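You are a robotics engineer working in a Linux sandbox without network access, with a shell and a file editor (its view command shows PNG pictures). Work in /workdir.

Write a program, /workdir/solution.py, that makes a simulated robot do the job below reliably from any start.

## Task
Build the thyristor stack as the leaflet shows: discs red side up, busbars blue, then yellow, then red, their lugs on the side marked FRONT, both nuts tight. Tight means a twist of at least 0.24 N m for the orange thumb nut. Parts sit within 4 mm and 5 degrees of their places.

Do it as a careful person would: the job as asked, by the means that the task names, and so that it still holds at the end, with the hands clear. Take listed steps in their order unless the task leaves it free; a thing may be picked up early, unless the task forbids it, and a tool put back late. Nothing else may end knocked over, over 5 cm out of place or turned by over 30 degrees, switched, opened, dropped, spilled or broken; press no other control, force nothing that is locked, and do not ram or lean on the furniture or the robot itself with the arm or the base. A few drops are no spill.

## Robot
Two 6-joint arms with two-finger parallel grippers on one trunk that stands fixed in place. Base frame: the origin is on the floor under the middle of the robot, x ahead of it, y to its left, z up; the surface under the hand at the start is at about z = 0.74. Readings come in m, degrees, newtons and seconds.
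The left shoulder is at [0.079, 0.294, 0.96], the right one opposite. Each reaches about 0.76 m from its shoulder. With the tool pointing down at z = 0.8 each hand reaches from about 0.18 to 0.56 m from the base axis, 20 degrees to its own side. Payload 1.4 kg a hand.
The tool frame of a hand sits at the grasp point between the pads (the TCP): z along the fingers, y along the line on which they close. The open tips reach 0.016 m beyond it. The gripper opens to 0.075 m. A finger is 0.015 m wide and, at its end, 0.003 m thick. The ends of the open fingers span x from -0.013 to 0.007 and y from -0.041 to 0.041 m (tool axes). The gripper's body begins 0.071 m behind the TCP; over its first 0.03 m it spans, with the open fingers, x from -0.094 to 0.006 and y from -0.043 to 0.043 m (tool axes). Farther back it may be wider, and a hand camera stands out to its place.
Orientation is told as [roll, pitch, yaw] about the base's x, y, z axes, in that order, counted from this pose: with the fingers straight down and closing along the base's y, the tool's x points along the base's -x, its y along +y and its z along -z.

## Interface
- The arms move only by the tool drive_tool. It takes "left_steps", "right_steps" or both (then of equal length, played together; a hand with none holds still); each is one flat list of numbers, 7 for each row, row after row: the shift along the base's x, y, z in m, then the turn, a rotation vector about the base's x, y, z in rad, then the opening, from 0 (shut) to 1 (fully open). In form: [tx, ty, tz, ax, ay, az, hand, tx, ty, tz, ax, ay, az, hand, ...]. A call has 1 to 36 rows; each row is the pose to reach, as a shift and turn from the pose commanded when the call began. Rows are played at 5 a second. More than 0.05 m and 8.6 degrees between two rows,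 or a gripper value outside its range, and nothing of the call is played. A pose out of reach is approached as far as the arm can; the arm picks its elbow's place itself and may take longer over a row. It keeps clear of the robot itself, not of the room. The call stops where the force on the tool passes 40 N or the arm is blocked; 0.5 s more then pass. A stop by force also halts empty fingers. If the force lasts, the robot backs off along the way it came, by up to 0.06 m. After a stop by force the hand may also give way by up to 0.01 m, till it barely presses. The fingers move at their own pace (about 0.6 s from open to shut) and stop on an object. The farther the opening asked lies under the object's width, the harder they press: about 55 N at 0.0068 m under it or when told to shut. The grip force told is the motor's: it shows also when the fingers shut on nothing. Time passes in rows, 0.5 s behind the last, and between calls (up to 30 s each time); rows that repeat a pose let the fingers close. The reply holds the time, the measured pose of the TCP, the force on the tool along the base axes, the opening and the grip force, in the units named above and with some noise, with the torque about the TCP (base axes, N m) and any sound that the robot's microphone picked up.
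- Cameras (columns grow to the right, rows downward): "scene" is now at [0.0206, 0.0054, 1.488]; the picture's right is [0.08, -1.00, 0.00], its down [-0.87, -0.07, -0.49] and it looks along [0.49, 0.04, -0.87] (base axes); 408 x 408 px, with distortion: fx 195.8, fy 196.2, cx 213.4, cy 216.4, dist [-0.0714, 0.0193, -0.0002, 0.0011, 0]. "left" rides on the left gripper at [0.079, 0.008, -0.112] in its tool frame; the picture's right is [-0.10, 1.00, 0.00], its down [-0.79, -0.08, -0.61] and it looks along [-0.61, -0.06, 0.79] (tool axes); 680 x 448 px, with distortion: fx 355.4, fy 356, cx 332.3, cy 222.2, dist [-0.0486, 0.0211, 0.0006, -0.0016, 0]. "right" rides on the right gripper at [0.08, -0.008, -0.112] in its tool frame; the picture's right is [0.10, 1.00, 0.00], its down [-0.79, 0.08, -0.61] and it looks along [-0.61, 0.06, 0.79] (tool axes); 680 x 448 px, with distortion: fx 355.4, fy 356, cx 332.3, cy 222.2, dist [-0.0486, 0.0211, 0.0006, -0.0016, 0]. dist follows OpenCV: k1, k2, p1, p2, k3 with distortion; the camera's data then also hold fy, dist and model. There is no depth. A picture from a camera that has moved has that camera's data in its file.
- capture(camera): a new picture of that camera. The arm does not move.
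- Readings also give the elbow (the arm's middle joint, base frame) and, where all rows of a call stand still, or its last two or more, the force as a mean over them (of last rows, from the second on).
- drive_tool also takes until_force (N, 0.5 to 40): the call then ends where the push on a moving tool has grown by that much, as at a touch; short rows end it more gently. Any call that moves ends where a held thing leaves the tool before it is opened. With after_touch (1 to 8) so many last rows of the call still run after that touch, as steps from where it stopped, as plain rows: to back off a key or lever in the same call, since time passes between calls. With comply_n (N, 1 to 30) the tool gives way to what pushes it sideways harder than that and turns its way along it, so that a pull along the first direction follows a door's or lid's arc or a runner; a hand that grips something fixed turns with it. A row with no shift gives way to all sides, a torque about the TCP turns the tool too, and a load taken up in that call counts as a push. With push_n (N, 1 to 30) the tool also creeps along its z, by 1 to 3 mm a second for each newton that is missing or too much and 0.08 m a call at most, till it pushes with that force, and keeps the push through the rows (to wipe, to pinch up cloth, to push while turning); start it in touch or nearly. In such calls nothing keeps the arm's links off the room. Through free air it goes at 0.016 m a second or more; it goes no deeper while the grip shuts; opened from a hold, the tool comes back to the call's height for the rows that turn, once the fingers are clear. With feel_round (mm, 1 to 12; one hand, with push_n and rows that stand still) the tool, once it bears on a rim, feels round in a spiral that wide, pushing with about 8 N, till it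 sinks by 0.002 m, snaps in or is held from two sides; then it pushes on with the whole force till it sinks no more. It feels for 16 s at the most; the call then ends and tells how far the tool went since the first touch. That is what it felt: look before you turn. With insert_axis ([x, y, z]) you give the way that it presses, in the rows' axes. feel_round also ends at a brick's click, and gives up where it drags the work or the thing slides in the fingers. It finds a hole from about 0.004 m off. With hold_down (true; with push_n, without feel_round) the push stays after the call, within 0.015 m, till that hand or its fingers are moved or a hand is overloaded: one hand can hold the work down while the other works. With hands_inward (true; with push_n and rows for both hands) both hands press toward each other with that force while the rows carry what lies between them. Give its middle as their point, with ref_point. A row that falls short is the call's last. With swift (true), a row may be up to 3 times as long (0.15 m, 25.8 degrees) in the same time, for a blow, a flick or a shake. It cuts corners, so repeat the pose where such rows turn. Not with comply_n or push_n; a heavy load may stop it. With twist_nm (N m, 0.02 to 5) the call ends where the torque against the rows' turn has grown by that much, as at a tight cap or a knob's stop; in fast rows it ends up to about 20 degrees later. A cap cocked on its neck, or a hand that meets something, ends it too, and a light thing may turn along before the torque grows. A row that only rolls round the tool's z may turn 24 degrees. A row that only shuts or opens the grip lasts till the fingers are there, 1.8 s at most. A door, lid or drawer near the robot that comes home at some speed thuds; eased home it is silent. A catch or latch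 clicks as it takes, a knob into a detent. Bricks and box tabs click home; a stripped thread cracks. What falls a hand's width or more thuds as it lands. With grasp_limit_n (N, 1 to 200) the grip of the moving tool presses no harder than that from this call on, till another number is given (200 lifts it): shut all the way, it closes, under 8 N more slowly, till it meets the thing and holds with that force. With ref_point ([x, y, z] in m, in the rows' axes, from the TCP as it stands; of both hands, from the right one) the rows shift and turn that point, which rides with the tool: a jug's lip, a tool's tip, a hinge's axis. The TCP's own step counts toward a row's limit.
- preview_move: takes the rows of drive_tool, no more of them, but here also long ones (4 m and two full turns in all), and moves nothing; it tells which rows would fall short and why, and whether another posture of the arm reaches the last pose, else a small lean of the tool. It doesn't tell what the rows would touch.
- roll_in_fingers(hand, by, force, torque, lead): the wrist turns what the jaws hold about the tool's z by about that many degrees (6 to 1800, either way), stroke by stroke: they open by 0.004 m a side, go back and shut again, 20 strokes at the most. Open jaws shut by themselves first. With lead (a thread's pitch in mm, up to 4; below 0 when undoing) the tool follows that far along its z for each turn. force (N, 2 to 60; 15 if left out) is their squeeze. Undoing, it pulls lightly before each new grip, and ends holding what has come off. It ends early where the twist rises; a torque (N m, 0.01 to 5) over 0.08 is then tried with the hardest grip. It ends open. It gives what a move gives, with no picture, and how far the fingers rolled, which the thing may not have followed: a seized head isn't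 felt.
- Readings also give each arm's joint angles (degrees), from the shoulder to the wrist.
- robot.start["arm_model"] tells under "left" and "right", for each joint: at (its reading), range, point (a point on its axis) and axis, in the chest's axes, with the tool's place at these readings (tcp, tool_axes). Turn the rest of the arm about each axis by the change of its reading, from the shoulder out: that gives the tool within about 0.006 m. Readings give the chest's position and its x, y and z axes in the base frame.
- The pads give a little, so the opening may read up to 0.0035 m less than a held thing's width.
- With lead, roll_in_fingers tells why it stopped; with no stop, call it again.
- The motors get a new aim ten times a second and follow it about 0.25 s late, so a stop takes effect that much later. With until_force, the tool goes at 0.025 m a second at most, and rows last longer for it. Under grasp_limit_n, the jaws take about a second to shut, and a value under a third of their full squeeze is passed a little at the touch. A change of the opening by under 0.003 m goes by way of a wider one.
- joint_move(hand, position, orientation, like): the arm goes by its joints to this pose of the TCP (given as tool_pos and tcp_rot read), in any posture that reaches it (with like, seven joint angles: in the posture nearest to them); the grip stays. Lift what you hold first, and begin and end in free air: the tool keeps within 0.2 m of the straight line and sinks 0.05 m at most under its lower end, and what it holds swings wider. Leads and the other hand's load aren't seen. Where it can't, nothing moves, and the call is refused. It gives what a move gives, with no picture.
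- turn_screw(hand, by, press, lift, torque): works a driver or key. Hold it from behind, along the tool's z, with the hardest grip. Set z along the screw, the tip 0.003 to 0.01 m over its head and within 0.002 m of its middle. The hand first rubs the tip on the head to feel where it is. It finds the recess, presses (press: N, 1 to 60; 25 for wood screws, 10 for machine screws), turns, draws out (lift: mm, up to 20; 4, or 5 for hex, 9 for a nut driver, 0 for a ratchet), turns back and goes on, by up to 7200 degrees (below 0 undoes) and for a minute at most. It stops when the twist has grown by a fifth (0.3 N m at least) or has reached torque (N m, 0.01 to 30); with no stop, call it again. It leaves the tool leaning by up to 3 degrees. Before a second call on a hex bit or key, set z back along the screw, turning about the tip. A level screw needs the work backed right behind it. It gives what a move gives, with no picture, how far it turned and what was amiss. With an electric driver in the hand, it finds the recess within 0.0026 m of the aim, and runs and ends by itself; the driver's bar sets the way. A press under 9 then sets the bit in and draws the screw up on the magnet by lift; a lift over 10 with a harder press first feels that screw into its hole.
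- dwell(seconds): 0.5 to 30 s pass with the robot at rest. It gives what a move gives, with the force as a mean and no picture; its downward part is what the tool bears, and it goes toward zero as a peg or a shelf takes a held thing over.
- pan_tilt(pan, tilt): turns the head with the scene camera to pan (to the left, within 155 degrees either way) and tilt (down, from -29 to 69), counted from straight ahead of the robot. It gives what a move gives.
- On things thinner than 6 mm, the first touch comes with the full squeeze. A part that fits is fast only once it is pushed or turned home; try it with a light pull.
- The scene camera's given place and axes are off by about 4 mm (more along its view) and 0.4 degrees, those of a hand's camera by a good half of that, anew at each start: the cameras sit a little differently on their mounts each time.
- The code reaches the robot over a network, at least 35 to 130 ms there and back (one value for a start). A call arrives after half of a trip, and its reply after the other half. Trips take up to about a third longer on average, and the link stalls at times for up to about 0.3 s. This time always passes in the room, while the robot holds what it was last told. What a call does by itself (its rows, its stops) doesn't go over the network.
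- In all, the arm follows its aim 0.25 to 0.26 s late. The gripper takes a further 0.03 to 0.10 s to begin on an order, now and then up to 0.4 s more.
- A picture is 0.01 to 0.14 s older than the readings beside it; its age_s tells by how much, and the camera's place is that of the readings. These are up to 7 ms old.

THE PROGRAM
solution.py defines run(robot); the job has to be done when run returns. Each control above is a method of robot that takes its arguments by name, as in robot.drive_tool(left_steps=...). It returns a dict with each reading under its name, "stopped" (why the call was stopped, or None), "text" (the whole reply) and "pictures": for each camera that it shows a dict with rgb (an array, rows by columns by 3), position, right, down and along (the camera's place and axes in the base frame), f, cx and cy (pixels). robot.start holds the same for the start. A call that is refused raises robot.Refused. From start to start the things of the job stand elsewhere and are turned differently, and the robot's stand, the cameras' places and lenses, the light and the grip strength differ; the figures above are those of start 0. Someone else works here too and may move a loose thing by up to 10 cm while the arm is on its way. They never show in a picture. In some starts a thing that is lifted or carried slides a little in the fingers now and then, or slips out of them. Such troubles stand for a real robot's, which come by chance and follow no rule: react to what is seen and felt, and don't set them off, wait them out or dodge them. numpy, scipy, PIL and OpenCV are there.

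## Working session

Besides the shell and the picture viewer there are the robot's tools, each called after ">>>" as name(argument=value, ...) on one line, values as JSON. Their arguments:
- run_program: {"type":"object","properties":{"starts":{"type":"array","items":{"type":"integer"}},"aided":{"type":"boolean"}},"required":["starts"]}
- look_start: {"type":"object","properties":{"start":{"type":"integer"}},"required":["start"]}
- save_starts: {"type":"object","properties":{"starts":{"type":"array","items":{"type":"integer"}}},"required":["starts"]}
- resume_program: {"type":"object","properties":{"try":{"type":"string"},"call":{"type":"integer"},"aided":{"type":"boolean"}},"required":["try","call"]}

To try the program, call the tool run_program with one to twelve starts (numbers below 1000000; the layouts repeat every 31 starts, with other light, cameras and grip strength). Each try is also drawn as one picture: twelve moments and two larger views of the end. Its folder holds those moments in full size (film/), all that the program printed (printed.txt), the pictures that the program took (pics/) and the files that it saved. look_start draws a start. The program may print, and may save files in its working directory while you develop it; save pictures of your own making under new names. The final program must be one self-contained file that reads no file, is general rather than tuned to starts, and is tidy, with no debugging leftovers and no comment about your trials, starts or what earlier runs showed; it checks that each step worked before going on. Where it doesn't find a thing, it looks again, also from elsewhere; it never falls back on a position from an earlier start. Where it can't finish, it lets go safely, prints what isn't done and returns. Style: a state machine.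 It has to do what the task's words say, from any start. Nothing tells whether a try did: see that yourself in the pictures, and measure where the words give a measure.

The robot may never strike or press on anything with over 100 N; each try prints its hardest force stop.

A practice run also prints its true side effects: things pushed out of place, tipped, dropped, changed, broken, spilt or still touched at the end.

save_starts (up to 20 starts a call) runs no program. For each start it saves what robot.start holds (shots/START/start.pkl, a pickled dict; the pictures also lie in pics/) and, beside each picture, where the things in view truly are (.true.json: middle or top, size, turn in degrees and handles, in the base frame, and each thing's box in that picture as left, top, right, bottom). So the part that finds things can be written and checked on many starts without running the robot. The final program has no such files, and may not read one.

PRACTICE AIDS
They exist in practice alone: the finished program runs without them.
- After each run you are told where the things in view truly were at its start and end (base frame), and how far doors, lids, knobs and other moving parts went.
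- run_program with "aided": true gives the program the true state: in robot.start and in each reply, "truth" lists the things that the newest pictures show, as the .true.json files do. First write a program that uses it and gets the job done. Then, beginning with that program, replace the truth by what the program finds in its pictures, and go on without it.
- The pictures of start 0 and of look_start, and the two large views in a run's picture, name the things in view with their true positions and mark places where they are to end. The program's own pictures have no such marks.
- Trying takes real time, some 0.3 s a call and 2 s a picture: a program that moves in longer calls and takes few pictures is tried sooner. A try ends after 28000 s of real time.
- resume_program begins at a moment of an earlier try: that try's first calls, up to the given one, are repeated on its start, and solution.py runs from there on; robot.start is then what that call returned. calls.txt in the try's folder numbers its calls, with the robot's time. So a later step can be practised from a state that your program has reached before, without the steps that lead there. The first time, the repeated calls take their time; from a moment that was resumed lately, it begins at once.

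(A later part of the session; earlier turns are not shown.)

```bash
cd /workdir; grep -n "THREAD" runs/019_start8/log.txt; sed -n '/THREAD/,$p' runs/019_start8/log.txt | cut -c1-230
```

```text
205:#353 THREAD 781s 
252:#460 THREAD 1201s 
#353 THREAD 781s 
#354  look l seen 11 innov 0.8  | thum 0.94/18/0 true-est [ 2.49  4.45 -0.82] tilt 0 z 0.948 yaw -110.0 inhand [ 0.13 -0.07  1.08 -0.26 -0.09 -0.03]
#355  look r seen 2 innov 0.7  | thum 1.00/26/0 true-est [ 2.83  4.09 -0.33] tilt 0 z 0.948 yaw -110.0 inhand [ 0.14  0.01  1.   -0.31 -0.05 -0.06]
#358  look l seen 11 innov 0.2  | thum 0.89/18/0 true-est [ 2.35  4.76 -0.73] tilt 1 z 0.94 yaw -110.0 inhand [ 0.1   0.11  0.91 -0.28 -0.03 -0.05]
#359  look r seen 3 innov 0.3  | thum 1.00/26/0 true-est [ 2.66  4.69 -0.29] tilt 1 z 0.94 yaw -110.0 inhand [ 0.08  0.18  0.95 -0.27 -0.   -0.06]
#363  wiggle 2.0 [-0.22  0.68  5.26  0.48 -0.21  0.1 ] -> [ 1.95 -1.3   1.75  0.08 -0.24 -0.32]
#369  look r seen 2 innov 0.3  | thum 0.75/40/0 true-est [ 2.47  4.76 -0.93] tilt 0 z 0.922 yaw 152.0
#370  look l seen 11 innov 0.2  | thum 0.88/40/2 true-est [ 2.67  4.78 -0.95] tilt 0 z 0.922 yaw 152.0
#370 CHOOSE 839s 
#370 REACH_NUT 839s 
#373  look l seen 13 innov 1.0 insu!0.42/31/1 | thum 0.86/28/1 true-est [ 2.48  4.66 -0.76] tilt 0 z 0.922 yaw 152.0
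#374  look r seen 2 innov 0.7  | thum 0.88/40/4 true-est [ 2.52  4.35 -0.72] tilt 0 z 0.922 yaw 152.0
#375 RUN_DOWN 849s 
#380  twist 10 z 182.0 gap 5.6 None lag [ 1.95 -0.24 -0.04 -0.19 -0.22  0.21] F [1.6, -0.3, -0.5] T [-0.12, 0.08, 0.07] op 30.7/13N
#385  twist 10 z 181.7 gap 5.3 None lag [ 1.75 -0.09  1.29 -0.05 -0.37  0.38] F [-3.4, -3.0, 0.6] T [-0.08, 0.04, 0.08] op 30.7/10N
#390  twist 10 z 181.3 gap 5.0 None lag [ 1.85 -0.4   1.79  0.12 -0.48  0.4 ] F [-3.0, -4.0, 0.2] T [-0.07, -0.01, 0.03] op 31.4/8N
#391  look l seen 11 innov 0.6 disc!0.58/48/2 disc!0.60/62/4 insu!0.44/32/0 | thum 0.63/19/0 true-est [ 2.31  4.43 -0.76] tilt 0 z 0.921 yaw -142.0
#391 RUN_DOWN 918s 
#395  twist 10 z 181.0 gap 4.6 None lag [ 1.66  0.13  1.32 -0.15 -0.29  0.36] F [-3.3, -3.3, 0.2] T [-0.08, 0.02, 0.05] op 31.7/7N
#399  twist 10 z 180.7 gap 4.3 None lag [ 2.06 -0.56  1.06 -0.09 -0.2   0.35] F [-4.2, -5.2, -0.5] T [0.02, -0.08, 0.09] op 30.7/11N
#403  twist 10 z 180.3 gap 3.9 None lag [ 1.85 -0.17  1.37  0.07 -0.44  0.25] F [-2.6, -3.3, 0.3] T [-0.03, 0.0, 0.04] op 31.0/7N
#404  look l seen 12 innov 0.4 disc!0.50/46/1 insu!0.45/31/1 | thum 0.76/17/0 true-est [ 2.27  4.31 -0.8 ] tilt 0 z 0.92 yaw -75.0
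#404 RUN_DOWN 979s 
#408  twist 10 z 180.0 gap 3.6 None lag [ 1.79  0.45  2.06  0.03 -0.5   0.42] F [4.3, 1.8, 0.3] T [-0.04, 0.08, 0.08] op 31.4/8N
#412  twist 10 z 179.7 gap 3.3 None lag [ 1.    0.43 -0.16 -0.08 -0.07  0.35] F [-3.5, -5.1, 0.2] T [-0.12, 0.02, 0.05] op 31.4/10N
#417  twist 10 z 179.4 gap 2.9 None lag [ 1.79  0.13 -0.85  0.08 -0.06  0.39] F [-3.2, -3.1, -0.3] T [-0.16, 0.11, 0.06] op 30.7/14N
#418  look l seen 11 innov 0.3 disc!0.48/62/2 disc!0.54/46/2 insu!0.47/32/0 | thum 0.75/16/0 true-est [ 2.29  4.27 -0.78] tilt 0 z 0.919 yaw -9.0
#418 RUN_DOWN 1043s 
#422  twist 10 z 179.0 gap 2.6 None lag [ 1.15  0.22  0.27  0.26 -0.16  0.54] F [-6.6, -5.3, 0.8] T [0.13, -0.02, 0.08] op 31.0/7N
#426  twist 10 z 178.7 gap 2.2 None lag [0.96 0.42 0.24 0.15 0.04 0.52] F [-5.7, -5.3, -0.5] T [0.06, 0.05, 0.06] op 31.4/8N
#430  twist 10 z 178.3 gap 1.9 None lag [ 1.16 -0.19  0.86  0.15 -0.08  0.69] F [-2.7, -1.7, -0.4] T [-0.18, 0.07, 0.08] op 31.4/11N
#431  look l seen 13 innov 0.3 insu!0.41/32/0 | thum 0.75/16/0 true-est [ 2.32  4.18 -0.79] tilt 0 z 0.918 yaw 60.0
#431 RUN_DOWN 1099s 
#435  twist 10 z 178.0 gap 1.5 None lag [0.57 0.45 0.21 0.09 0.2  0.53] F [-3.7, -4.2, 0.4] T [0.01, -0.03, 0.05] op 31.0/9N
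#439  twist 10 z 177.7 gap 1.2 None lag [ 0.46  0.56  0.75  0.09 -0.05  0.28] F [-3.3, -2.1, 0.6] T [0.01, 0.03, 0.05] op 30.7/10N
#443  twist 10 z 177.3 gap 0.9 None lag [ 0.76  0.54 -0.03  0.1   0.08  0.6 ] F [-4.7, -5.3, 0.5] T [0.08, -0.06, 0.06] op 31.4/8N
#444  look l seen 13 innov 0.2 insu!0.47/32/1 | thum 0.75/16/0 true-est [ 2.41  3.94 -0.82] tilt 0 z 0.917 yaw 129.0
#444 RUN_DOWN 1153s 
#448  twist 10 z 177.0 gap 0.5 None lag [0.4  0.75 0.41 0.04 0.11 0.32] F [-3.9, -2.9, 0.1] T [-0.04, 0.08, 0.06] op 31.7/7N
#448 LEAVE_NUT 1171s 
#450  look r seen 2 innov 0.4  | thum 0.93/40/1 true-est [ 2.43  3.87 -0.16] tilt 0 z 0.917 yaw 31.0
#451  look l seen 12 innov 0.1 disc!0.55/49/0 insu!0.44/32/0 | thum 0.79/28/0 true-est [ 2.4   3.86 -0.26] tilt 0 z 0.917 yaw 31.0
#451 CHOOSE 1175s 
#451 FETCH 1175s thumb nut right cost 5.5 lean 28 at [ 0.  0. 10.] w31 from [ 86. 104.]/42 to STACK tilt 0 z 188
#453  look r seen 7 innov 0.6  | thum 0.88/40/1 true-est [ 3.69  2.75 -0.09] tilt 0 z 0.74 yaw 175.0
#458  look r seen 6 innov 0.4 disc!0.50/26/2 | thum 0.85/27/0 true-est [ 3.84  3.55 -0.61] tilt 0 z 0.778 yaw 174.0 inhand [-0.04  0.38 -1.05  0.73  0.09 -0.  ]
#458 BRING 1189s 
#460 THREAD 1201s 
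#461  look l seen 5 innov 0.3  | thum 1.00/16/3 true-est [ 2.58  4.51 -1.4 ] tilt 0 z 0.947 yaw -126.0 inhand [ 0.18 -0.24 -0.38  0.05 -0.1  -0.02]
#462  look r seen 6 innov 1.2 cool!0.62/21/3 | thum 0.81/27/0 true-est [ 2.38  3.71 -0.94] tilt 0 z 0.947 yaw -126.0 inhand [ 0.05 -0.28 -0.86  0.1  -0.06  0.  ]
#465  look l seen 5 innov 0.0  | thum 0.82/17/0 true-est [ 2.27  3.37 -0.98] tilt 0 z 0.939 yaw -126.0 inhand [ 0.06 -0.3  -0.83  0.   -0.06  0.  ]
#466  look r seen 5 innov 0.4 cool!0.68/25/4 | thum 0.81/27/0 true-est [ 2.46  3.37 -0.96] tilt 0 z 0.939 yaw -126.0 inhand [-0.03 -0.26 -0.87 -0.02 -0.03  0.02]
#475  look r seen 5 innov 0.8  | thum 0.90/40/1 true-est [ 2.16  4.45 -1.11] tilt 0 z 0.922 yaw 136.0
#476  look l seen 5 innov 0.1  | thum 0.97/40/1 true-est [ 2.28  4.29 -1.01] tilt 0 z 0.922 yaw 136.0
#476 CHOOSE 1259s 
#476 REACH_NUT 1259s 
#478  look l seen 5 innov 0.1  | thum 0.97/40/0 true-est [ 2.3   4.19 -0.93] tilt 0 z 0.922 yaw 136.0
#479  look r seen 7 innov 1.1  | thum 0.95/40/3 true-est [ 2.29  3.87 -0.65] tilt 0 z 0.922 yaw 136.0
#480 RUN_DOWN 1271s 
#485  twist 10 z 181.9 gap 5.5 None lag [-0.26  1.1  -0.45 -0.05 -0.09  0.26] F [-3.5, -2.9, -0.1] T [0.01, -0.02, 0.07] op 31.0/8N
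#490  twist 10 z 181.6 gap 5.1 None lag [ 2.07 -1.13  0.6  -0.26 -0.42  0.13] F [1.1, 1.4, 0.7] T [-0.01, -0.02, 0.04] op 31.4/8N
#495  twist 10 z 181.3 gap 4.8 None lag [ 1.66 -0.36  0.67 -0.16 -0.73  0.27] F [-1.6, -1.7, 0.0] T [-0.1, 0.06, 0.07] op 31.4/9N
#496  look l seen 5 innov 0.2  | thum 0.97/30/1 true-est [ 2.27  3.98 -0.78] tilt 0 z 0.921 yaw -157.0
#496 RUN_DOWN 1362s 
#500  twist 10 z 181.1 gap 4.6 None lag [ 1.89 -0.51  0.18 -0.21 -0.33  0.08] F [-3.6, -2.2, -0.1] T [-0.06, 0.08, 0.08] op 30.7/11N
#504  twist 10 z 180.7 gap 4.3 None lag [ 2.99 -1.78  0.41 -0.25 -0.54  0.03] F [-6.6, -2.2, -0.4] T [0.0, -0.07, -0.03] op 31.0/12N
#508  twist 10 z 180.4 gap 3.9 None lag [ 2.29 -0.59  0.08 -0.24 -0.07 -0.01] F [-4.8, -3.5, 0.6] T [0.1, -0.1, 0.05] op 31.4/10N
#509  look l seen 5 innov 0.1  | thum 0.90/29/0 true-est [ 2.22  3.9  -0.77] tilt 0 z 0.92 yaw -90.0
#509 RUN_DOWN 1443s 
#513  twist 10 z 180.1 gap 3.6 None lag [ 2.3  -0.68  0.81 -0.25 -0.08 -0.16] F [-3.0, -2.3, -0.7] T [0.01, -0.04, 0.06] op 31.0/8N
#517  twist 10 z 179.7 gap 3.3 None lag [ 2.8  -0.9   1.21 -0.26 -0.55  0.19] F [-2.0, -1.7, 0.1] T [-0.08, 0.04, 0.02] op 30.7/8N
#521  twist 10 z 179.4 gap 2.9 None lag [ 2.08 -0.8  -1.22 -0.18 -0.13 -0.21] F [-2.3, -1.4, 0.2] T [0.0, 0.0, 0.03] op 31.0/12N
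#522  look l seen 5 innov 0.1  | thum 0.96/28/1 true-est [ 2.17  3.95 -0.84] tilt 0 z 0.919 yaw -25.0
#522 RUN_DOWN 1519s 
#526  twist 10 z 179.1 gap 2.7 None lag [ 1.89 -0.62  0.23 -0.24 -0.2   0.07] F [-4.5, -3.3, 0.0] T [-0.02, -0.02, 0.09] op 31.4/12N
#530  twist 10 z 178.8 gap 2.3 None lag [ 2.58 -1.    2.24 -0.14 -0.52 -0.09] F [5.3, 3.1, 2.1] T [-0.08, 0.21, 0.02] op 30.7/13N
#534  twist 10 z 178.5 gap 2.0 None lag [ 1.79 -0.53  1.9  -0.4  -0.58  0.22] F [0.4, -0.7, 0.6] T [-0.04, 0.02, 0.04] op 31.0/7N
#535  look l seen 5 innov 0.1  | thum 0.93/30/0 true-est [ 2.13  3.83 -0.77] tilt 0 z 0.918 yaw 40.0
#535 RUN_DOWN 1585s 
#539  twist 10 z 178.1 gap 1.6 None lag [ 2.53 -0.79  1.46 -0.2  -0.6   0.24] F [-1.1, -0.7, -0.9] T [-0.09, 0.05, 0.04] op 31.4/11N
#543  twist 10 z 177.7 gap 1.3 None lag [ 1.54 -0.01  1.72 -0.23 -0.34  0.34] F [-2.3, -1.6, -0.1] T [-0.13, 0.07, 0.05] op 31.4/11N
#547  twist 10 z 177.4 gap 0.9 None lag [ 1.64 -0.4   1.36 -0.18 -0.26  0.14] F [-3.2, -2.3, 0.8] T [0.04, -0.05, 0.03] op 30.7/11N
#548  look l seen 5 innov 0.1  | thum 0.89/28/0 true-est [ 2.08  3.76 -0.82] tilt 0 z 0.917 yaw 106.0
#548 RUN_DOWN 1650s 
#552  twist 10 z 177.1 gap 0.6 None lag [ 2.22 -0.21  0.55 -0.37 -0.37  0.22] F [-2.1, -1.1, -0.2] T [-0.05, 0.0, 0.02] op 31.0/10N
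#556  twist 10 z 176.8 gap 0.3 None lag [ 2.7  -1.19  0.37 -0.34 -0.64 -0.08] F [-2.9, -1.6, -0.3] T [-0.06, -0.06, 0.07] op 31.4/12N
#560  twist 10 z 176.4 gap -0.0 None lag [ 2.81 -1.2   0.61 -0.29 -0.42  0.26] F [-4.6, -4.1, -0.2] T [0.09, -0.13, 0.04] op 31.0/13N
#561  look l seen 5 innov 0.1  | thum 0.83/30/0 true-est [ 1.96  3.44 -0.71] tilt 0 z 0.916 yaw 172.0
#561 RUN_DOWN 1709s 
#565  twist 10 z 176.0 gap -0.5 None lag [ 2.57 -0.88  0.61 -0.16 -0.53  0.1 ] F [-5.6, -4.5, -0.3] T [0.12, -0.1, 0.09] op 30.7/10N
#565 TIGHTEN 1731s 
#569  twist 35 z 175.9 gap -0.6 None lag [ 1.12  1.5   2.75  0.47 -0.33  0.68] F [1.6, 0.9, 1.1] T [-0.17, -0.11, 0.01] op 30.7/31N
#569 RUN_DOWN 1761s 
#573  twist 10 z 175.9 gap -0.6 None lag [ 2.47 -0.1   0.45 -0.23 -0.48  0.25] F [-0.2, -2.1, -0.1] T [0.07, -0.03, 0.05] op 30.7/6N
#573 TIGHTEN 1781s 
#577  twist 35 z 175.9 gap -0.6 None lag [ 1.03  2.    2.6   0.34 -0.29  0.83] F [4.7, 0.1, -0.9] T [0.09, -0.11, 0.11] op 30.7/31N
#577 RUN_DOWN 1811s 
#581  twist 10 z 175.9 gap -0.6 None lag [ 2.68 -0.59  0.69 -0.28 -0.55  0.35] F [-2.7, -1.1, 0.1] T [-0.02, 0.02, 0.08] op 30.7/10N
#581 TIGHTEN 1830s 
#586  twist 35 z 175.9 gap -0.6 None lag [ 0.14  0.79 -0.08  0.23 -0.13  1.03] F [-2.0, -0.8, -2.1] T [-0.02, -0.12, 0.08] op 30.4/29N
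#586 RUN_DOWN 1871s 
#590  twist 10 z 175.9 gap -0.6 None lag [ 1.1   0.17 -0.77 -0.17  0.22  0.65] F [-2.1, -2.6, -0.1] T [-0.02, -0.01, 0.12] op 30.7/7N
#590 TIGHTEN 1893s 
#594  twist 35 z 175.9 gap -0.6 None lag [ 1.31  1.99  0.9   0.31 -0.56  0.74] F [2.0, -0.7, 1.3] T [0.05, 0.26, 0.16] op 30.4/30N
#594 RUN_DOWN 1938s 
#596   STOP stopped in row 11 (right hand): the torque grew by the amount asked; the commanded pose is now the measured one
#598  twist 10 z 175.9 gap -0.6 62.2 lag [0. 0. 0. 0. 0. 0.] F [2.1, 0.7, 0.5] T [0.06, -0.03, -0.01] op 31.0/12N
#598 TIGHTEN 1959s 
#600   STOP stopped in row 9 (right hand): the torque grew by the amount asked; the commanded pose is now the measured one
#602  twist 35 z 175.9 gap -0.6 3.8 lag [0. 0. 0. 0. 0. 0.] F [1.6, -0.3, 1.2] T [0.13, 0.26, 0.07] op 30.4/31N
#602 LEAVE_NUT 1971s 
#604  look r seen 7 innov 0.6  | thum 0.68/40/20 true-est [ 1.12  2.61 -2.45] tilt 0 z 0.914 yaw -5.0
#605  look l seen 5 innov 0.3  | thum 0.88/40/5 true-est [ 1.25  2.86 -1.77] tilt 0 z 0.914 yaw -5.0
#605 CHOOSE 1975s 
#605 REACH_NUT 1975s 
#608  look l seen 12 innov 0.7  | thum 0.84/37/3 true-est [ 2.04  4.35 -0.74] tilt 0 z 0.917 yaw 31.0
#609  look r seen 3 innov 1.2  | thum 0.97/40/2 true-est [ 2.26  4.02 -0.68] tilt 0 z 0.917 yaw 31.0
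#610 RUN_DOWN 1983s 
#614  twist 10 z 177.0 gap 0.5 None lag [-0.36  1.02  2.61 -0.04  0.1   0.31] F [-3.2, -2.5, 0.8] T [-0.15, 0.0, 0.03] op 30.4/13N
#618  twist 10 z 176.6 gap 0.2 None lag [ 1.37  0.38 -1.98 -0.    0.21  0.23] F [-4.2, -4.2, 0.7] T [-0.06, 0.0, 0.11] op 31.0/13N
#622  twist 10 z 176.3 gap -0.2 None lag [ 0.87  0.07  0.57 -0.22 -0.24  0.24] F [1.7, 0.4, -0.2] T [-0.08, 0.04, 0.16] op 31.4/12N
#623  look l seen 12 innov 0.3  | thum 0.80/15/0 true-est [ 2.38  3.85 -0.77] tilt 0 z 0.916 yaw 104.0
#623 RUN_DOWN 2037s 
#627  twist 10 z 176.1 gap -0.4 None lag [ 1.55 -1.12 -0.25 -0.23  0.08  0.16] F [4.3, 2.6, -0.3] T [-0.1, 0.05, 0.03] op 31.4/10N
#627 TIGHTEN 2059s 
#631  twist 35 z 176.0 gap -0.5 None lag [ 0.41  1.54  1.18  0.15 -0.46  1.21] F [0.5, -0.5, 0.2] T [-0.08, -0.21, 0.18] op 30.4/30N
#631 RUN_DOWN 2089s 
#635  twist 10 z 175.9 gap -0.6 None lag [ 1.14  0.53 -2.25 -0.05  0.11  0.49] F [-2.8, -3.5, -0.2] T [0.0, -0.02, 0.15] op 31.7/10N
#635 TIGHTEN 2111s 
#637   STOP stopped in row 4 (right hand): the torque grew by the amount asked; the commanded pose is now the measured one
#639  twist 35 z 175.9 gap -0.6 0.2 lag [0. 0. 0. 0. 0. 0.] F [-4.8, -1.2, -3.1] T [0.11, -0.04, -0.04] op 31.0/32N
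#639 LEAVE_NUT 2119s 
#641  look r seen 4 innov 1.6  | thum 0.75/40/17 true-est [ 2.24  3.23 -1.84] tilt 0 z 0.915 yaw -109.0
#642  look l seen 12 innov 0.1  | thum 0.93/40/1 true-est [ 2.41  3.4  -1.61] tilt 0 z 0.915 yaw -109.0
#642 CHOOSE 2124s 
#642 REACH_NUT 2124s 
#645  look l seen 10 innov 1.5  | thum 0.97/40/1 true-est [ 2.55  3.68 -1.55] tilt 0 z 0.914 yaw -5.0
#646  look r seen 7 innov 0.9  | thum 0.80/40/9 true-est [ 2.51  4.08 -1.8 ] tilt 0 z 0.914 yaw -5.0
#647 TIGHTEN 2134s 
#649   STOP stopped in row 11 (right hand): the torque grew by the amount asked; the commanded pose is now the measured one
#651  twist 35 z 175.8 gap -0.6 5.1 lag [0. 0. 0. 0. 0. 0.] F [0.0, -0.5, 0.3] T [0.04, 0.4, 0.08] op 30.4/30N
#651 LEAVE_NUT 2153s 
#653  look r seen 6 innov 1.6  | thum 0.70/40/9 true-est [ 2.55  3.91 -1.21] tilt 0 z 0.914 yaw -5.0
#654  look l seen 11 innov 0.2  | thum 0.97/40/1 true-est [ 2.51  4.03 -1.49] tilt 0 z 0.914 yaw -5.0
#654 CHOOSE 2158s 
#654 FINISH 2158s 
```

View /workdir/runs/019_start8/film.png

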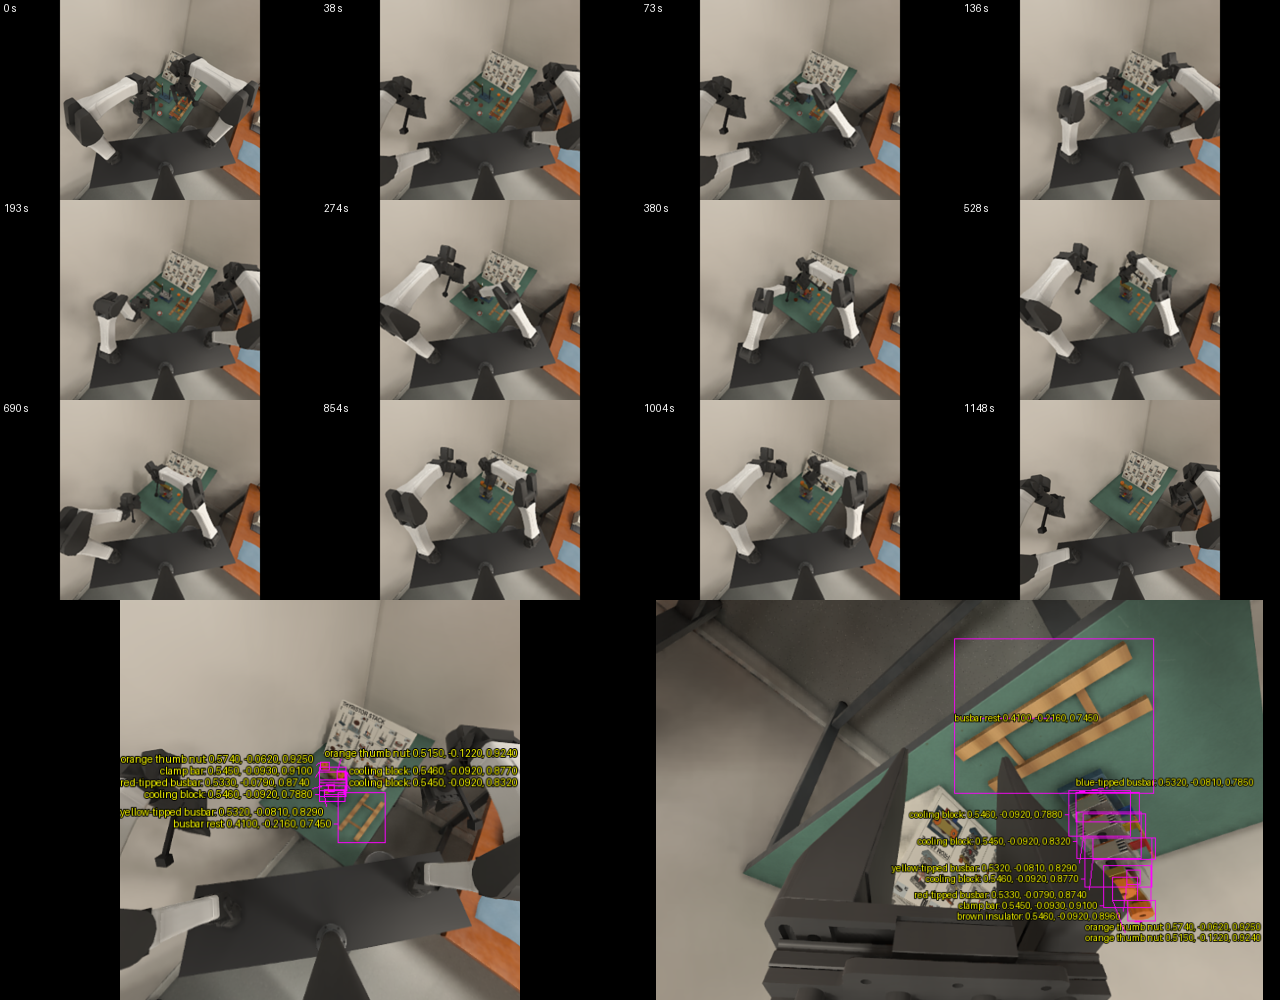

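```bash
cd /workdir; sed -n '/#2[0-9] FETCH/,/#7[0-9] FETCH/p' runs/019_start8/log.txt | cut -c1-210 | head -50; echo; grep -n "TROUBLE\|FETCH\|HAUL\|SEARCH\|EXAMINE\|found\|LOST\|STOP\|!!" runs/019_start3/log.txt | cut -c1-200
```

```text
2:#3 SEARCH 9s 
3:#5  found foot  true-est [ 7.85 -1.4   0.51] tilt 0
4:#5  found cooling block  true-est [6.87 2.98 1.  ] tilt 0
5:#5  found cooling block  true-est [8.37 3.62 1.01] tilt 0
6:#5  found cooling block  true-est [11.03  5.83  1.14] tilt 0
7:#5  found insulator  true-est [10.74  2.41  0.01] tilt 0
8:#5  found insulator  true-est [10.85  4.39  0.01] tilt 0
9:#5  found clamp bar  true-est [13.13  6.31  0.01] tilt 0
10:#5  found thumb nut  true-est [14.81  2.21 -0.03] tilt 0 z 0.74 yaw -115.0
11:#5  found thumb nut  true-est [16.98  3.59  0.01] tilt 0 z 0.74 yaw 4.0
12:#5  found red busbar  true-est [13.84 -6.56  2.85] tilt 7
15:#5 SEARCH 15s 
16:#7  found disc  true-est [10.08  1.65  0.  ] tilt 0
17:#7  found disc  true-est [10.18  4.21  0.  ] tilt 0
18:#7  found blue busbar  true-est [ 7.26  1.03 -4.87] tilt 0
19:#7  found yellow busbar  true-est [10.49 -0.89 -0.91] tilt 0
20:#7  found busbar rest  true-est [ 9.97 -2.24 -0.14] tilt 0
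23:#7 SEARCH 22s 
26:#10 SEARCH 29s 
29:#13 SEARCH 34s 
34:#16 FETCH 51s disc left cost 1.1 lean 0 at [-0.  0.  5.] w50 from [ -45. -186.]/47 to [  32. -194.]/21
35:#18  found disc moved 59 true-est [8.03 1.75 0.12] tilt 0
38:#18 FETCH 65s insulator left cost 12.1 lean 20 at [0. 0. 7.] w42 from [-27. -88.]/42 to [ -77. -148.]/53
45:#35 FETCH 96s insulator left cost 10.0 lean 61 at [-0.  0. 12.] w42 from [ -77. -149.]/53 to STACK tilt 0 z 19
59:#60 FETCH 145s blue busbar left cost 2.7 lean 40 at [-22. -48.   9.] w18 from [ 161. -152.]/0 to STACK tilt 0 z 34
73:#89 FETCH 195s cooling block left cost 9.8 lean 20 at [0. 0. 9.] w56 from [-185. -195.]/-3 to [-131. -201.]/-2
79:#105 FETCH 220s cooling block right cost 7.2 lean 52 at [48. -0. 10.] w56 from [-130. -202.]/-2 to STACK tilt 0 z 37
84:#117   STOP stopped in row 8 (right hand): the held thing left the tool; the commanded pose is now the measured one
85:#117 TROUBLE the cooling block slipped out
89:#119 SEARCH 245s 
90:#122  found cooling block  true-est [8.18 4.13 1.14] tilt 0
93:#122 SEARCH 253s 
95:#122 FETCH 254s cooling block right cost 8.8 lean 52 at [48. -0. 10.] w56 from [-112. -198.]/-3 to STACK tilt 0 z 37
108:#159 FETCH 323s disc left cost 7.2 lean 69 at [0. 0. 8.] w50 from [  11. -207.]/43 to STACK tilt 3 z 60
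122:#187 FETCH 375s yellow busbar left cost 1.7 lean 44 at [  0. -48.   9.] w18 from [160. -51.]/0 to STACK tilt 0 z 79
136:#221 FETCH 435s cooling block left cost 7.4 lean 35 at [ 0. -0.  9.] w56 from [-212.  -93.]/-7 to [ -48. -173.]/-45
142:#237 FETCH 459s cooling block right cost 4.4 lean 56 at [34. -0. 10.] w56 from [ -48. -174.]/-45 to STACK tilt 0 z 82
155:#267 FETCH 516s disc left cost 4.6 lean 60 at [0. 0. 8.] w50 from [  47. -135.]/42 to STACK tilt 1 z 103
171:#301 FETCH 593s red busbar right cost 2.9 lean 35 at [ 22. -48.  12.] w4 from [161.  57.]/-59 to STACK tilt 0 z 124
184:#327 HAUL 648s cooling block left cost 16.1 from [-210.   -3.]/11 to [-182.  -86.]/-78 joints [-12.92  68.26  47.4   -2.99   1.09  12.97]
189:#341 FETCH 703s cooling block left cost 9.2 lean 20 at [-12.   0.   9.] w56 from [-152.  -95.]/53 to [ -35. -181.]/-178
192:#353   STOP stopped in row 6 (left hand): the held thing left the tool; the commanded pose is now the measured one
193:#353 TROUBLE the cooling block slipped out
197:#355 SEARCH 727s 
198:#357  found cooling block  true-est [10.81  4.71  0.96] tilt 0
201:#357 SEARCH 731s 
203:#357 FETCH 732s cooling block left cost 10.3 lean 28 at [0. 0. 9.] w56 from [-154. -100.]/50 to [ -14. -160.]/179
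209:#380 FETCH 783s cooling block right cost 3.6 lean 40 at [-0. -0. 10.] w56 from [ -14. -160.]/179 to STACK tilt 0 z 127
223:#412 FETCH 853s insulator right cost 3.2 lean 40 at [ 0. -0.  8.] w42 from [ -91. -108.]/41 to STACK tilt 0 z 149
238:#440 HAUL 924s clamp bar left cost 20.4 from [-164.   90.]/-15 to [-142.  -19.]/-83 joints [-20.31  82.17  19.62  13.56 -17.25   0.95]
243:#456 FETCH 960s clamp bar left cost 10.0 lean 35 at [ 0. -0.  7.] w30 from [-161.  -27.]/-59 to [   8. -143.]/-5
249:#472 FETCH 996s clamp bar right cost 3.7 lean 40 at [ 0. -0.  7.] w30 from [   9. -141.]/-4 to STACK tilt 0 z 167
262:#502 FETCH 1057s thumb nut right cost 8.0 lean 48 at [ 0. -0. 11.] w31 from [-48. 148.]/47 to STACK tilt 0 z 188
313:#623 FETCH 1597s thumb nut right cost 8.3 lean 52 at [ 0. -0. 11.] w31 from [-12.  79.]/49 to STACK tilt 0 z 188
372:#766   STOP stopped in row 13 (right hand): the torque grew by the amount asked; the commanded pose is now the measured one
375:#771   STOP stopped in row 11 (right hand): the torque grew by the amount asked; the commanded pose is now the measured one
377:#775   STOP stopped in row 3 (right hand): the torque grew by the amount asked; the commanded pose is now the measured one
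393:#806   STOP stopped in row 25 (left hand): the torque grew by the amount asked; the commanded pose is now the measured one
395:#810   STOP stopped in row 3 (left hand): the torque grew by the amount asked; the commanded pose is now the measured one
405:#824   STOP stopped in row 26 (right hand): the torque grew by the amount asked; the commanded pose is now the measured one
407:#828   STOP stopped in row 3 (right hand): the torque grew by the amount asked; the commanded pose is now the measured one
417:#840   STOP stopped in row 3 (left hand): the torque grew by the amount asked; the commanded pose is now the measured one
```

```bash
cd /workdir; sed -n 20,60p runs/019_start8/log.txt | cut -c1-220; echo; sed -n 360,430p runs/019_start3/log.txt | cut -c1-220
```

```text
#7  look l seen 14 innov 12.6  
#7  room mat [-271.78 -243.08] [297.  770.4] leaflet [ -5.02 309.37   0.66] -6 lost ['thumb nut'] owed 213 odd 5
#7 SEARCH 19s 
#10  look r seen 10 innov 2.8 thum!1.00/28/5 
#10  room mat [-273.98 -238.38] [276.81 765.34] leaflet [ -4.35 308.57   0.38] -6 lost ['thumb nut'] owed 149 odd 9
#10 SEARCH 26s 
#13  found thumb nut  true-est [ 4.93  3.62 -0.01] tilt 0 z 0.74 yaw -164.0
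#13  look r seen 8 innov 3.6  
#13  room mat [-274.43 -246.84] [276.84 757.14] leaflet [ -4.62 309.61   0.25] -6 lost [] owed 113 odd 12
#13 SEARCH 32s 
#13 READ_FOOT 32s 
#16  look l seen 11 innov 4.5  
#16  lettered True shown 1.00 [24.8  43.82 70.26]
#16 CHOOSE 40s 
#16 FETCH 41s insulator right cost 8.0 lean -20 at [0. 0. 7.] w42 from [  14. -101.]/44 to STACK tilt 0 z 16
#19  look r seen 9 innov 3.2  | insu 0.75/57/0 true-est [ 0.26  4.2  -0.05] tilt 0
#21  look r seen 8 innov 0.3  | insu 0.73/56/0 true-est [ 0.37  4.07 -0.04] tilt 0
#25  look r seen 9 innov 0.8  | insu 0.91/53/1 true-est [ 0.33  3.19 -1.19] tilt 0 inhand [ 0.54  1.34  1.28  1.1  -0.34 -0.02]
#25 BRING 60s 
#27 LOWER 66s 
#28  look l seen 9 innov 3.1  | insu 0.00/0/inf true-est [ 0.86  0.85 -2.41] tilt 1 inhand [ 0.55  1.35  1.28  1.1  -0.33 -0.02]
#29  look r seen 7 innov 2.3  | insu 0.83/53/1 true-est [ 1.3   2.74 -1.31] tilt 1 inhand [ 0.57  1.67  1.67  2.   -0.54 -0.01]
#31  look l seen 9 innov 0.1  | insu 0.00/0/inf true-est [ 0.9   2.76 -2.24] tilt 2 inhand [ 0.57  1.67  1.67  2.   -0.54 -0.  ]
#32  look r seen 7 innov 0.7  | insu 0.83/53/0 true-est [ 1.32  3.42 -2.01] tilt 2 inhand [ 0.59  1.76  1.83  2.31 -0.79  0.01]
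#39  wiggle 2.0 [ 0.68  1.16  4.94 -0.08 -0.01 -0.29] -> [ 0.38  1.28  4.9   0.32  0.11 -0.3 ]
#40  wiggle 4.0 [ 0.38  1.28  4.9   0.32  0.11 -0.3 ] -> [ 0.34  1.54  5.12  0.48  0.24 -0.04]
#41  look l seen 9 innov 0.1  | insu 0.00/0/inf true-est [ 1.41  2.71 -1.21] tilt 2 inhand [ 0.59  1.76  1.83  2.31 -0.79  0.01]
#42  look r seen 7 innov 0.9  | insu 0.83/53/0 true-est [ 1.58  2.94 -0.84] tilt 2 inhand [ 0.58  1.76  1.69  2.14 -0.63  0.  ]
#42 TROUBLE the insulator does not go down
#42 RECOVER 100s 
#44  look r seen 9 innov 0.9  | insu 0.87/53/0 true-est [ 1.59  2.96 -1.76] tilt 2 inhand [ 0.52  1.76  1.87  2.17 -0.46  0.01]
#44 BRING 103s 
#48 LOWER 112s 
#49  look l seen 11 innov 3.0  | insu 0.76/41/3 true-est [ 0.94  2.49 -0.09] tilt 2 inhand [ 0.44  1.65  1.28  1.81 -0.31  0.01]
#50  look r seen 7 innov 1.1  | insu 0.89/53/1 true-est [ 1.54  4.19 -0.88] tilt 2 inhand [ 0.5   1.73  1.63  2.27 -0.46  0.  ]
#52  look l seen 11 innov 0.1 clam!0.64/36/15 | insu 0.76/41/0 true-est [ 0.95  3.35 -0.06] tilt 2 inhand [ 0.44  1.69  1.35  2.06 -0.3   0.01]
#53  look r seen 7 innov 0.1  | insu 0.79/53/0 true-est [ 1.79  4.3  -1.6 ] tilt 2 inhand [ 0.48  1.73  1.6   2.31 -0.33  0.  ]
#58  wiggle 2.0 [-0.3  -0.12  4.12  0.17  0.14  0.06] -> [-1.12 -0.38  3.93  0.23 -0.21  0.17]
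#59  wiggle 2.5 [-1.12 -0.38  3.93  0.23 -0.21  0.17] -> [-1.22 -0.11  4.37  0.49 -0.13  0.33]
#62 CHECK 144s 
#63  look r seen 10 innov 1.4  | insu 0.68/50/1 true-est [0.89 4.17 1.15] tilt 0

#744  twist 10 z 175.9 gap -0.6 None lag [ 0.49 -1.06  1.13  1.03  0.02  0.34] F [-3.1, -2.2, -0.3] T [-0.16, 0.01, 0.05] op 31.5/11N
#744 TIGHTEN 2066s 
#748  twist 35 z 175.9 gap -0.6 None lag [ 1.01 -0.03  1.34  0.46 -0.26  1.04] F [-0.2, -0.3, 0.5] T [-0.15, -0.29, 0.1] op 30.8/34N
#748 RUN_DOWN 2098s 
#752  twist 10 z 175.9 gap -0.6 None lag [ 0.39 -0.37 -0.23  1.06  0.11  0.34] F [-4.1, -3.6, 0.0] T [-0.05, -0.04, 0.13] op 31.5/8N
#752 TIGHTEN 2121s 
#756  twist 35 z 175.9 gap -0.6 None lag [-0.19  0.18  0.93  0.21 -0.25  0.93] F [-4.2, -2.6, -2.4] T [-0.01, -0.25, 0.13] op 30.6/34N
#756 RUN_DOWN 2157s 
#760  twist 10 z 175.9 gap -0.6 None lag [ 0.7  -0.55  0.14  0.82  0.2   0.47] F [-4.1, -3.2, -0.5] T [-0.18, 0.05, 0.14] op 31.2/8N
#760 TIGHTEN 2178s 
#764  twist 35 z 175.9 gap -0.6 None lag [ 0.12 -0.25  0.64  0.52 -0.2   1.1 ] F [1.0, 1.0, 2.5] T [-0.14, 0.08, 0.11] op 30.4/30N
#764 RUN_DOWN 2213s 
#766   STOP stopped in row 13 (right hand): the torque grew by the amount asked; the commanded pose is now the measured one
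#768  twist 10 z 175.9 gap -0.6 76.9 lag [0. 0. 0. 0. 0. 0.] F [2.9, 2.4, 1.6] T [0.06, 0.04, -0.05] op 31.2/11N
#768 TIGHTEN 2233s 
#771   STOP stopped in row 11 (right hand): the torque grew by the amount asked; the commanded pose is now the measured one
#773  twist 35 z 175.9 gap -0.6 6.1 lag [0. 0. 0. 0. 0. 0.] F [-1.1, -1.2, -0.5] T [-0.04, 0.35, 0.05] op 30.6/33N
#775   STOP stopped in row 3 (right hand): the torque grew by the amount asked; the commanded pose is now the measured one
#777  twist 35 z 175.9 gap -0.6 0.1 lag [0. 0. 0. 0. 0. 0.] F [-0.1, -0.4, -0.8] T [0.03, 0.33, 0.04] op 30.8/33N
#777 LEAVE_NUT 2256s 
#779  look r seen 5 innov 1.5  | thum 0.93/40/5 true-est [10.76 -0.64 -1.83] tilt 0 z 0.915 yaw 109.0
#780  look l seen 8 innov 0.2  | thum 0.88/40/8 true-est [10.93 -0.59 -1.08] tilt 0 z 0.915 yaw 109.0
#780 CHOOSE 2261s 
#780 REACH_NUT 2261s 
#783  look r seen 5 innov 0.8 cool!0.50/22/1 insu!0.57/35/2 | thum 0.82/40/3 true-est [12.57  0.72 -1.51] tilt 0 z 0.916 yaw 10.0
#784  look l seen 2 innov 1.1 thum!0.54/26/10 | thum 0.93/40/3 true-est [12.37  0.85 -1.16] tilt 0 z 0.916 yaw 10.0
#785 TIGHTEN 2270s 
#789  twist 35 z 176.8 gap 0.5 None lag [0.85 1.9  0.09 0.61 0.11 0.94] F [-0.5, -0.4, -0.1] T [-0.06, -0.1, 0.13] op 30.8/31N
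#789 RUN_DOWN 2298s 
#793  twist 10 z 176.5 gap 0.1 None lag [-0.35 -0.41  3.58  0.25  0.2   0.59] F [-1.3, -0.1, -1.4] T [-0.13, 0.09, 0.09] op 31.0/14N
#799  twist 10 z 176.2 gap -0.2 None lag [0.1  2.84 0.33 0.68 0.54 0.98] F [-7.5, 1.3, -0.1] T [0.01, -0.07, 0.17] op 31.0/9N
#804  twist 10 z 175.8 gap -0.5 None lag [ 0.09  3.18 -3.31  0.95  0.67  1.2 ] F [-9.0, 1.2, -2.9] T [0.02, -0.18, 0.2] op 30.6/12N
#804 TIGHTEN 2350s 
#806   STOP stopped in row 25 (left hand): the torque grew by the amount asked; the commanded pose is now the measured one
#808  twist 35 z 175.8 gap -0.6 17.5 lag [0. 0. 0. 0. 0. 0.] F [0.4, -0.1, 0.0] T [0.24, 0.14, 0.18] op 30.1/32N
#810   STOP stopped in row 3 (left hand): the torque grew by the amount asked; the commanded pose is now the measured one
#812  twist 35 z 175.8 gap -0.6 0.3 lag [0. 0. 0. 0. 0. 0.] F [0.5, -1.1, -1.0] T [0.2, -0.04, 0.01] op 30.8/34N
#812 LEAVE_NUT 2386s 
#814  look l seen 5 innov 0.8  | thum 0.95/40/4 true-est [12.18  0.79 -1.62] tilt 0 z 0.915 yaw 42.0
#815  look r seen 5 innov 0.3 cool!0.46/24/1 insu!0.49/35/2 | thum 0.79/38/1 true-est [12.4   0.91 -1.65] tilt 0 z 0.915 yaw 42.0
#815 CHOOSE 2390s 
#815 REACH_NUT 2390s 
#818  look l seen 6 innov 1.1  | thum 0.95/39/2 true-est [11.24 -0.23 -1.06] tilt 0 z 0.914 yaw 109.0
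#819  look r seen 5 innov 1.0 insu!0.62/24/3 | thum 0.82/40/8 true-est [11.16  0.02 -1.09] tilt 0 z 0.914 yaw 109.0
#820 TIGHTEN 2397s 
#824   STOP stopped in row 26 (right hand): the torque grew by the amount asked; the commanded pose is now the measured one
#826  twist 35 z 175.9 gap -0.5 17.4 lag [0. 0. 0. 0. 0. 0.] F [1.6, -0.4, 0.0] T [0.09, 0.19, 0.08] op 30.1/26N
#828   STOP stopped in row 3 (right hand): the torque grew by the amount asked; the commanded pose is now the measured one
#830  twist 35 z 175.9 gap -0.5 0.3 lag [0. 0. 0. 0. 0. 0.] F [1.3, 0.0, -0.4] T [0.0, 0.37, 0.11] op 31.0/34N
#830 LEAVE_NUT 2439s 
#832  look r seen 5 innov 1.1 insu!0.58/26/1 | thum 0.95/40/1 true-est [11.02 -0.22 -0.96] tilt 0 z 0.914 yaw 109.0
#833  look l seen 6 innov 0.3  | thum 0.95/40/1 true-est [11.03 -0.19 -1.05] tilt 0 z 0.914 yaw 109.0
#833 CHOOSE 2443s 
#833 REACH_NUT 2443s 
#836  look r seen 9 innov 0.7  | thum 0.92/37/0 true-est [12.28  0.92 -1.41] tilt 0 z 0.915 yaw 42.0
#837  look l seen 3 innov 1.3  | thum 0.88/40/1 true-est [12.23  1.04 -1.42] tilt 0 z 0.915 yaw 42.0
#838 TIGHTEN 2452s 
#840   STOP stopped in row 3 (left hand): the torque grew by the amount asked; the commanded pose is now the measured one
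#842  twist 35 z 176.4 gap 0.1 0.4 lag [0. 0. 0. 0. 0. 0.] F [0.1, -1.2, -0.4] T [0.24, 0.08, 0.06] op 31.0/31N
#842 LEAVE_NUT 2461s 
#844  look l seen 3 innov 1.3  | thum 0.97/40/0 true-est [12.03  1.17 -1.37] tilt 0 z 0.915 yaw 42.0
#845  look r seen 9 innov 0.5  | thum 0.93/40/0 true-est [12.08  1.2  -1.31] tilt 0 z 0.915 yaw 42.0
#845 CHOOSE 2465s 
#845 FINISH 2465s 
```

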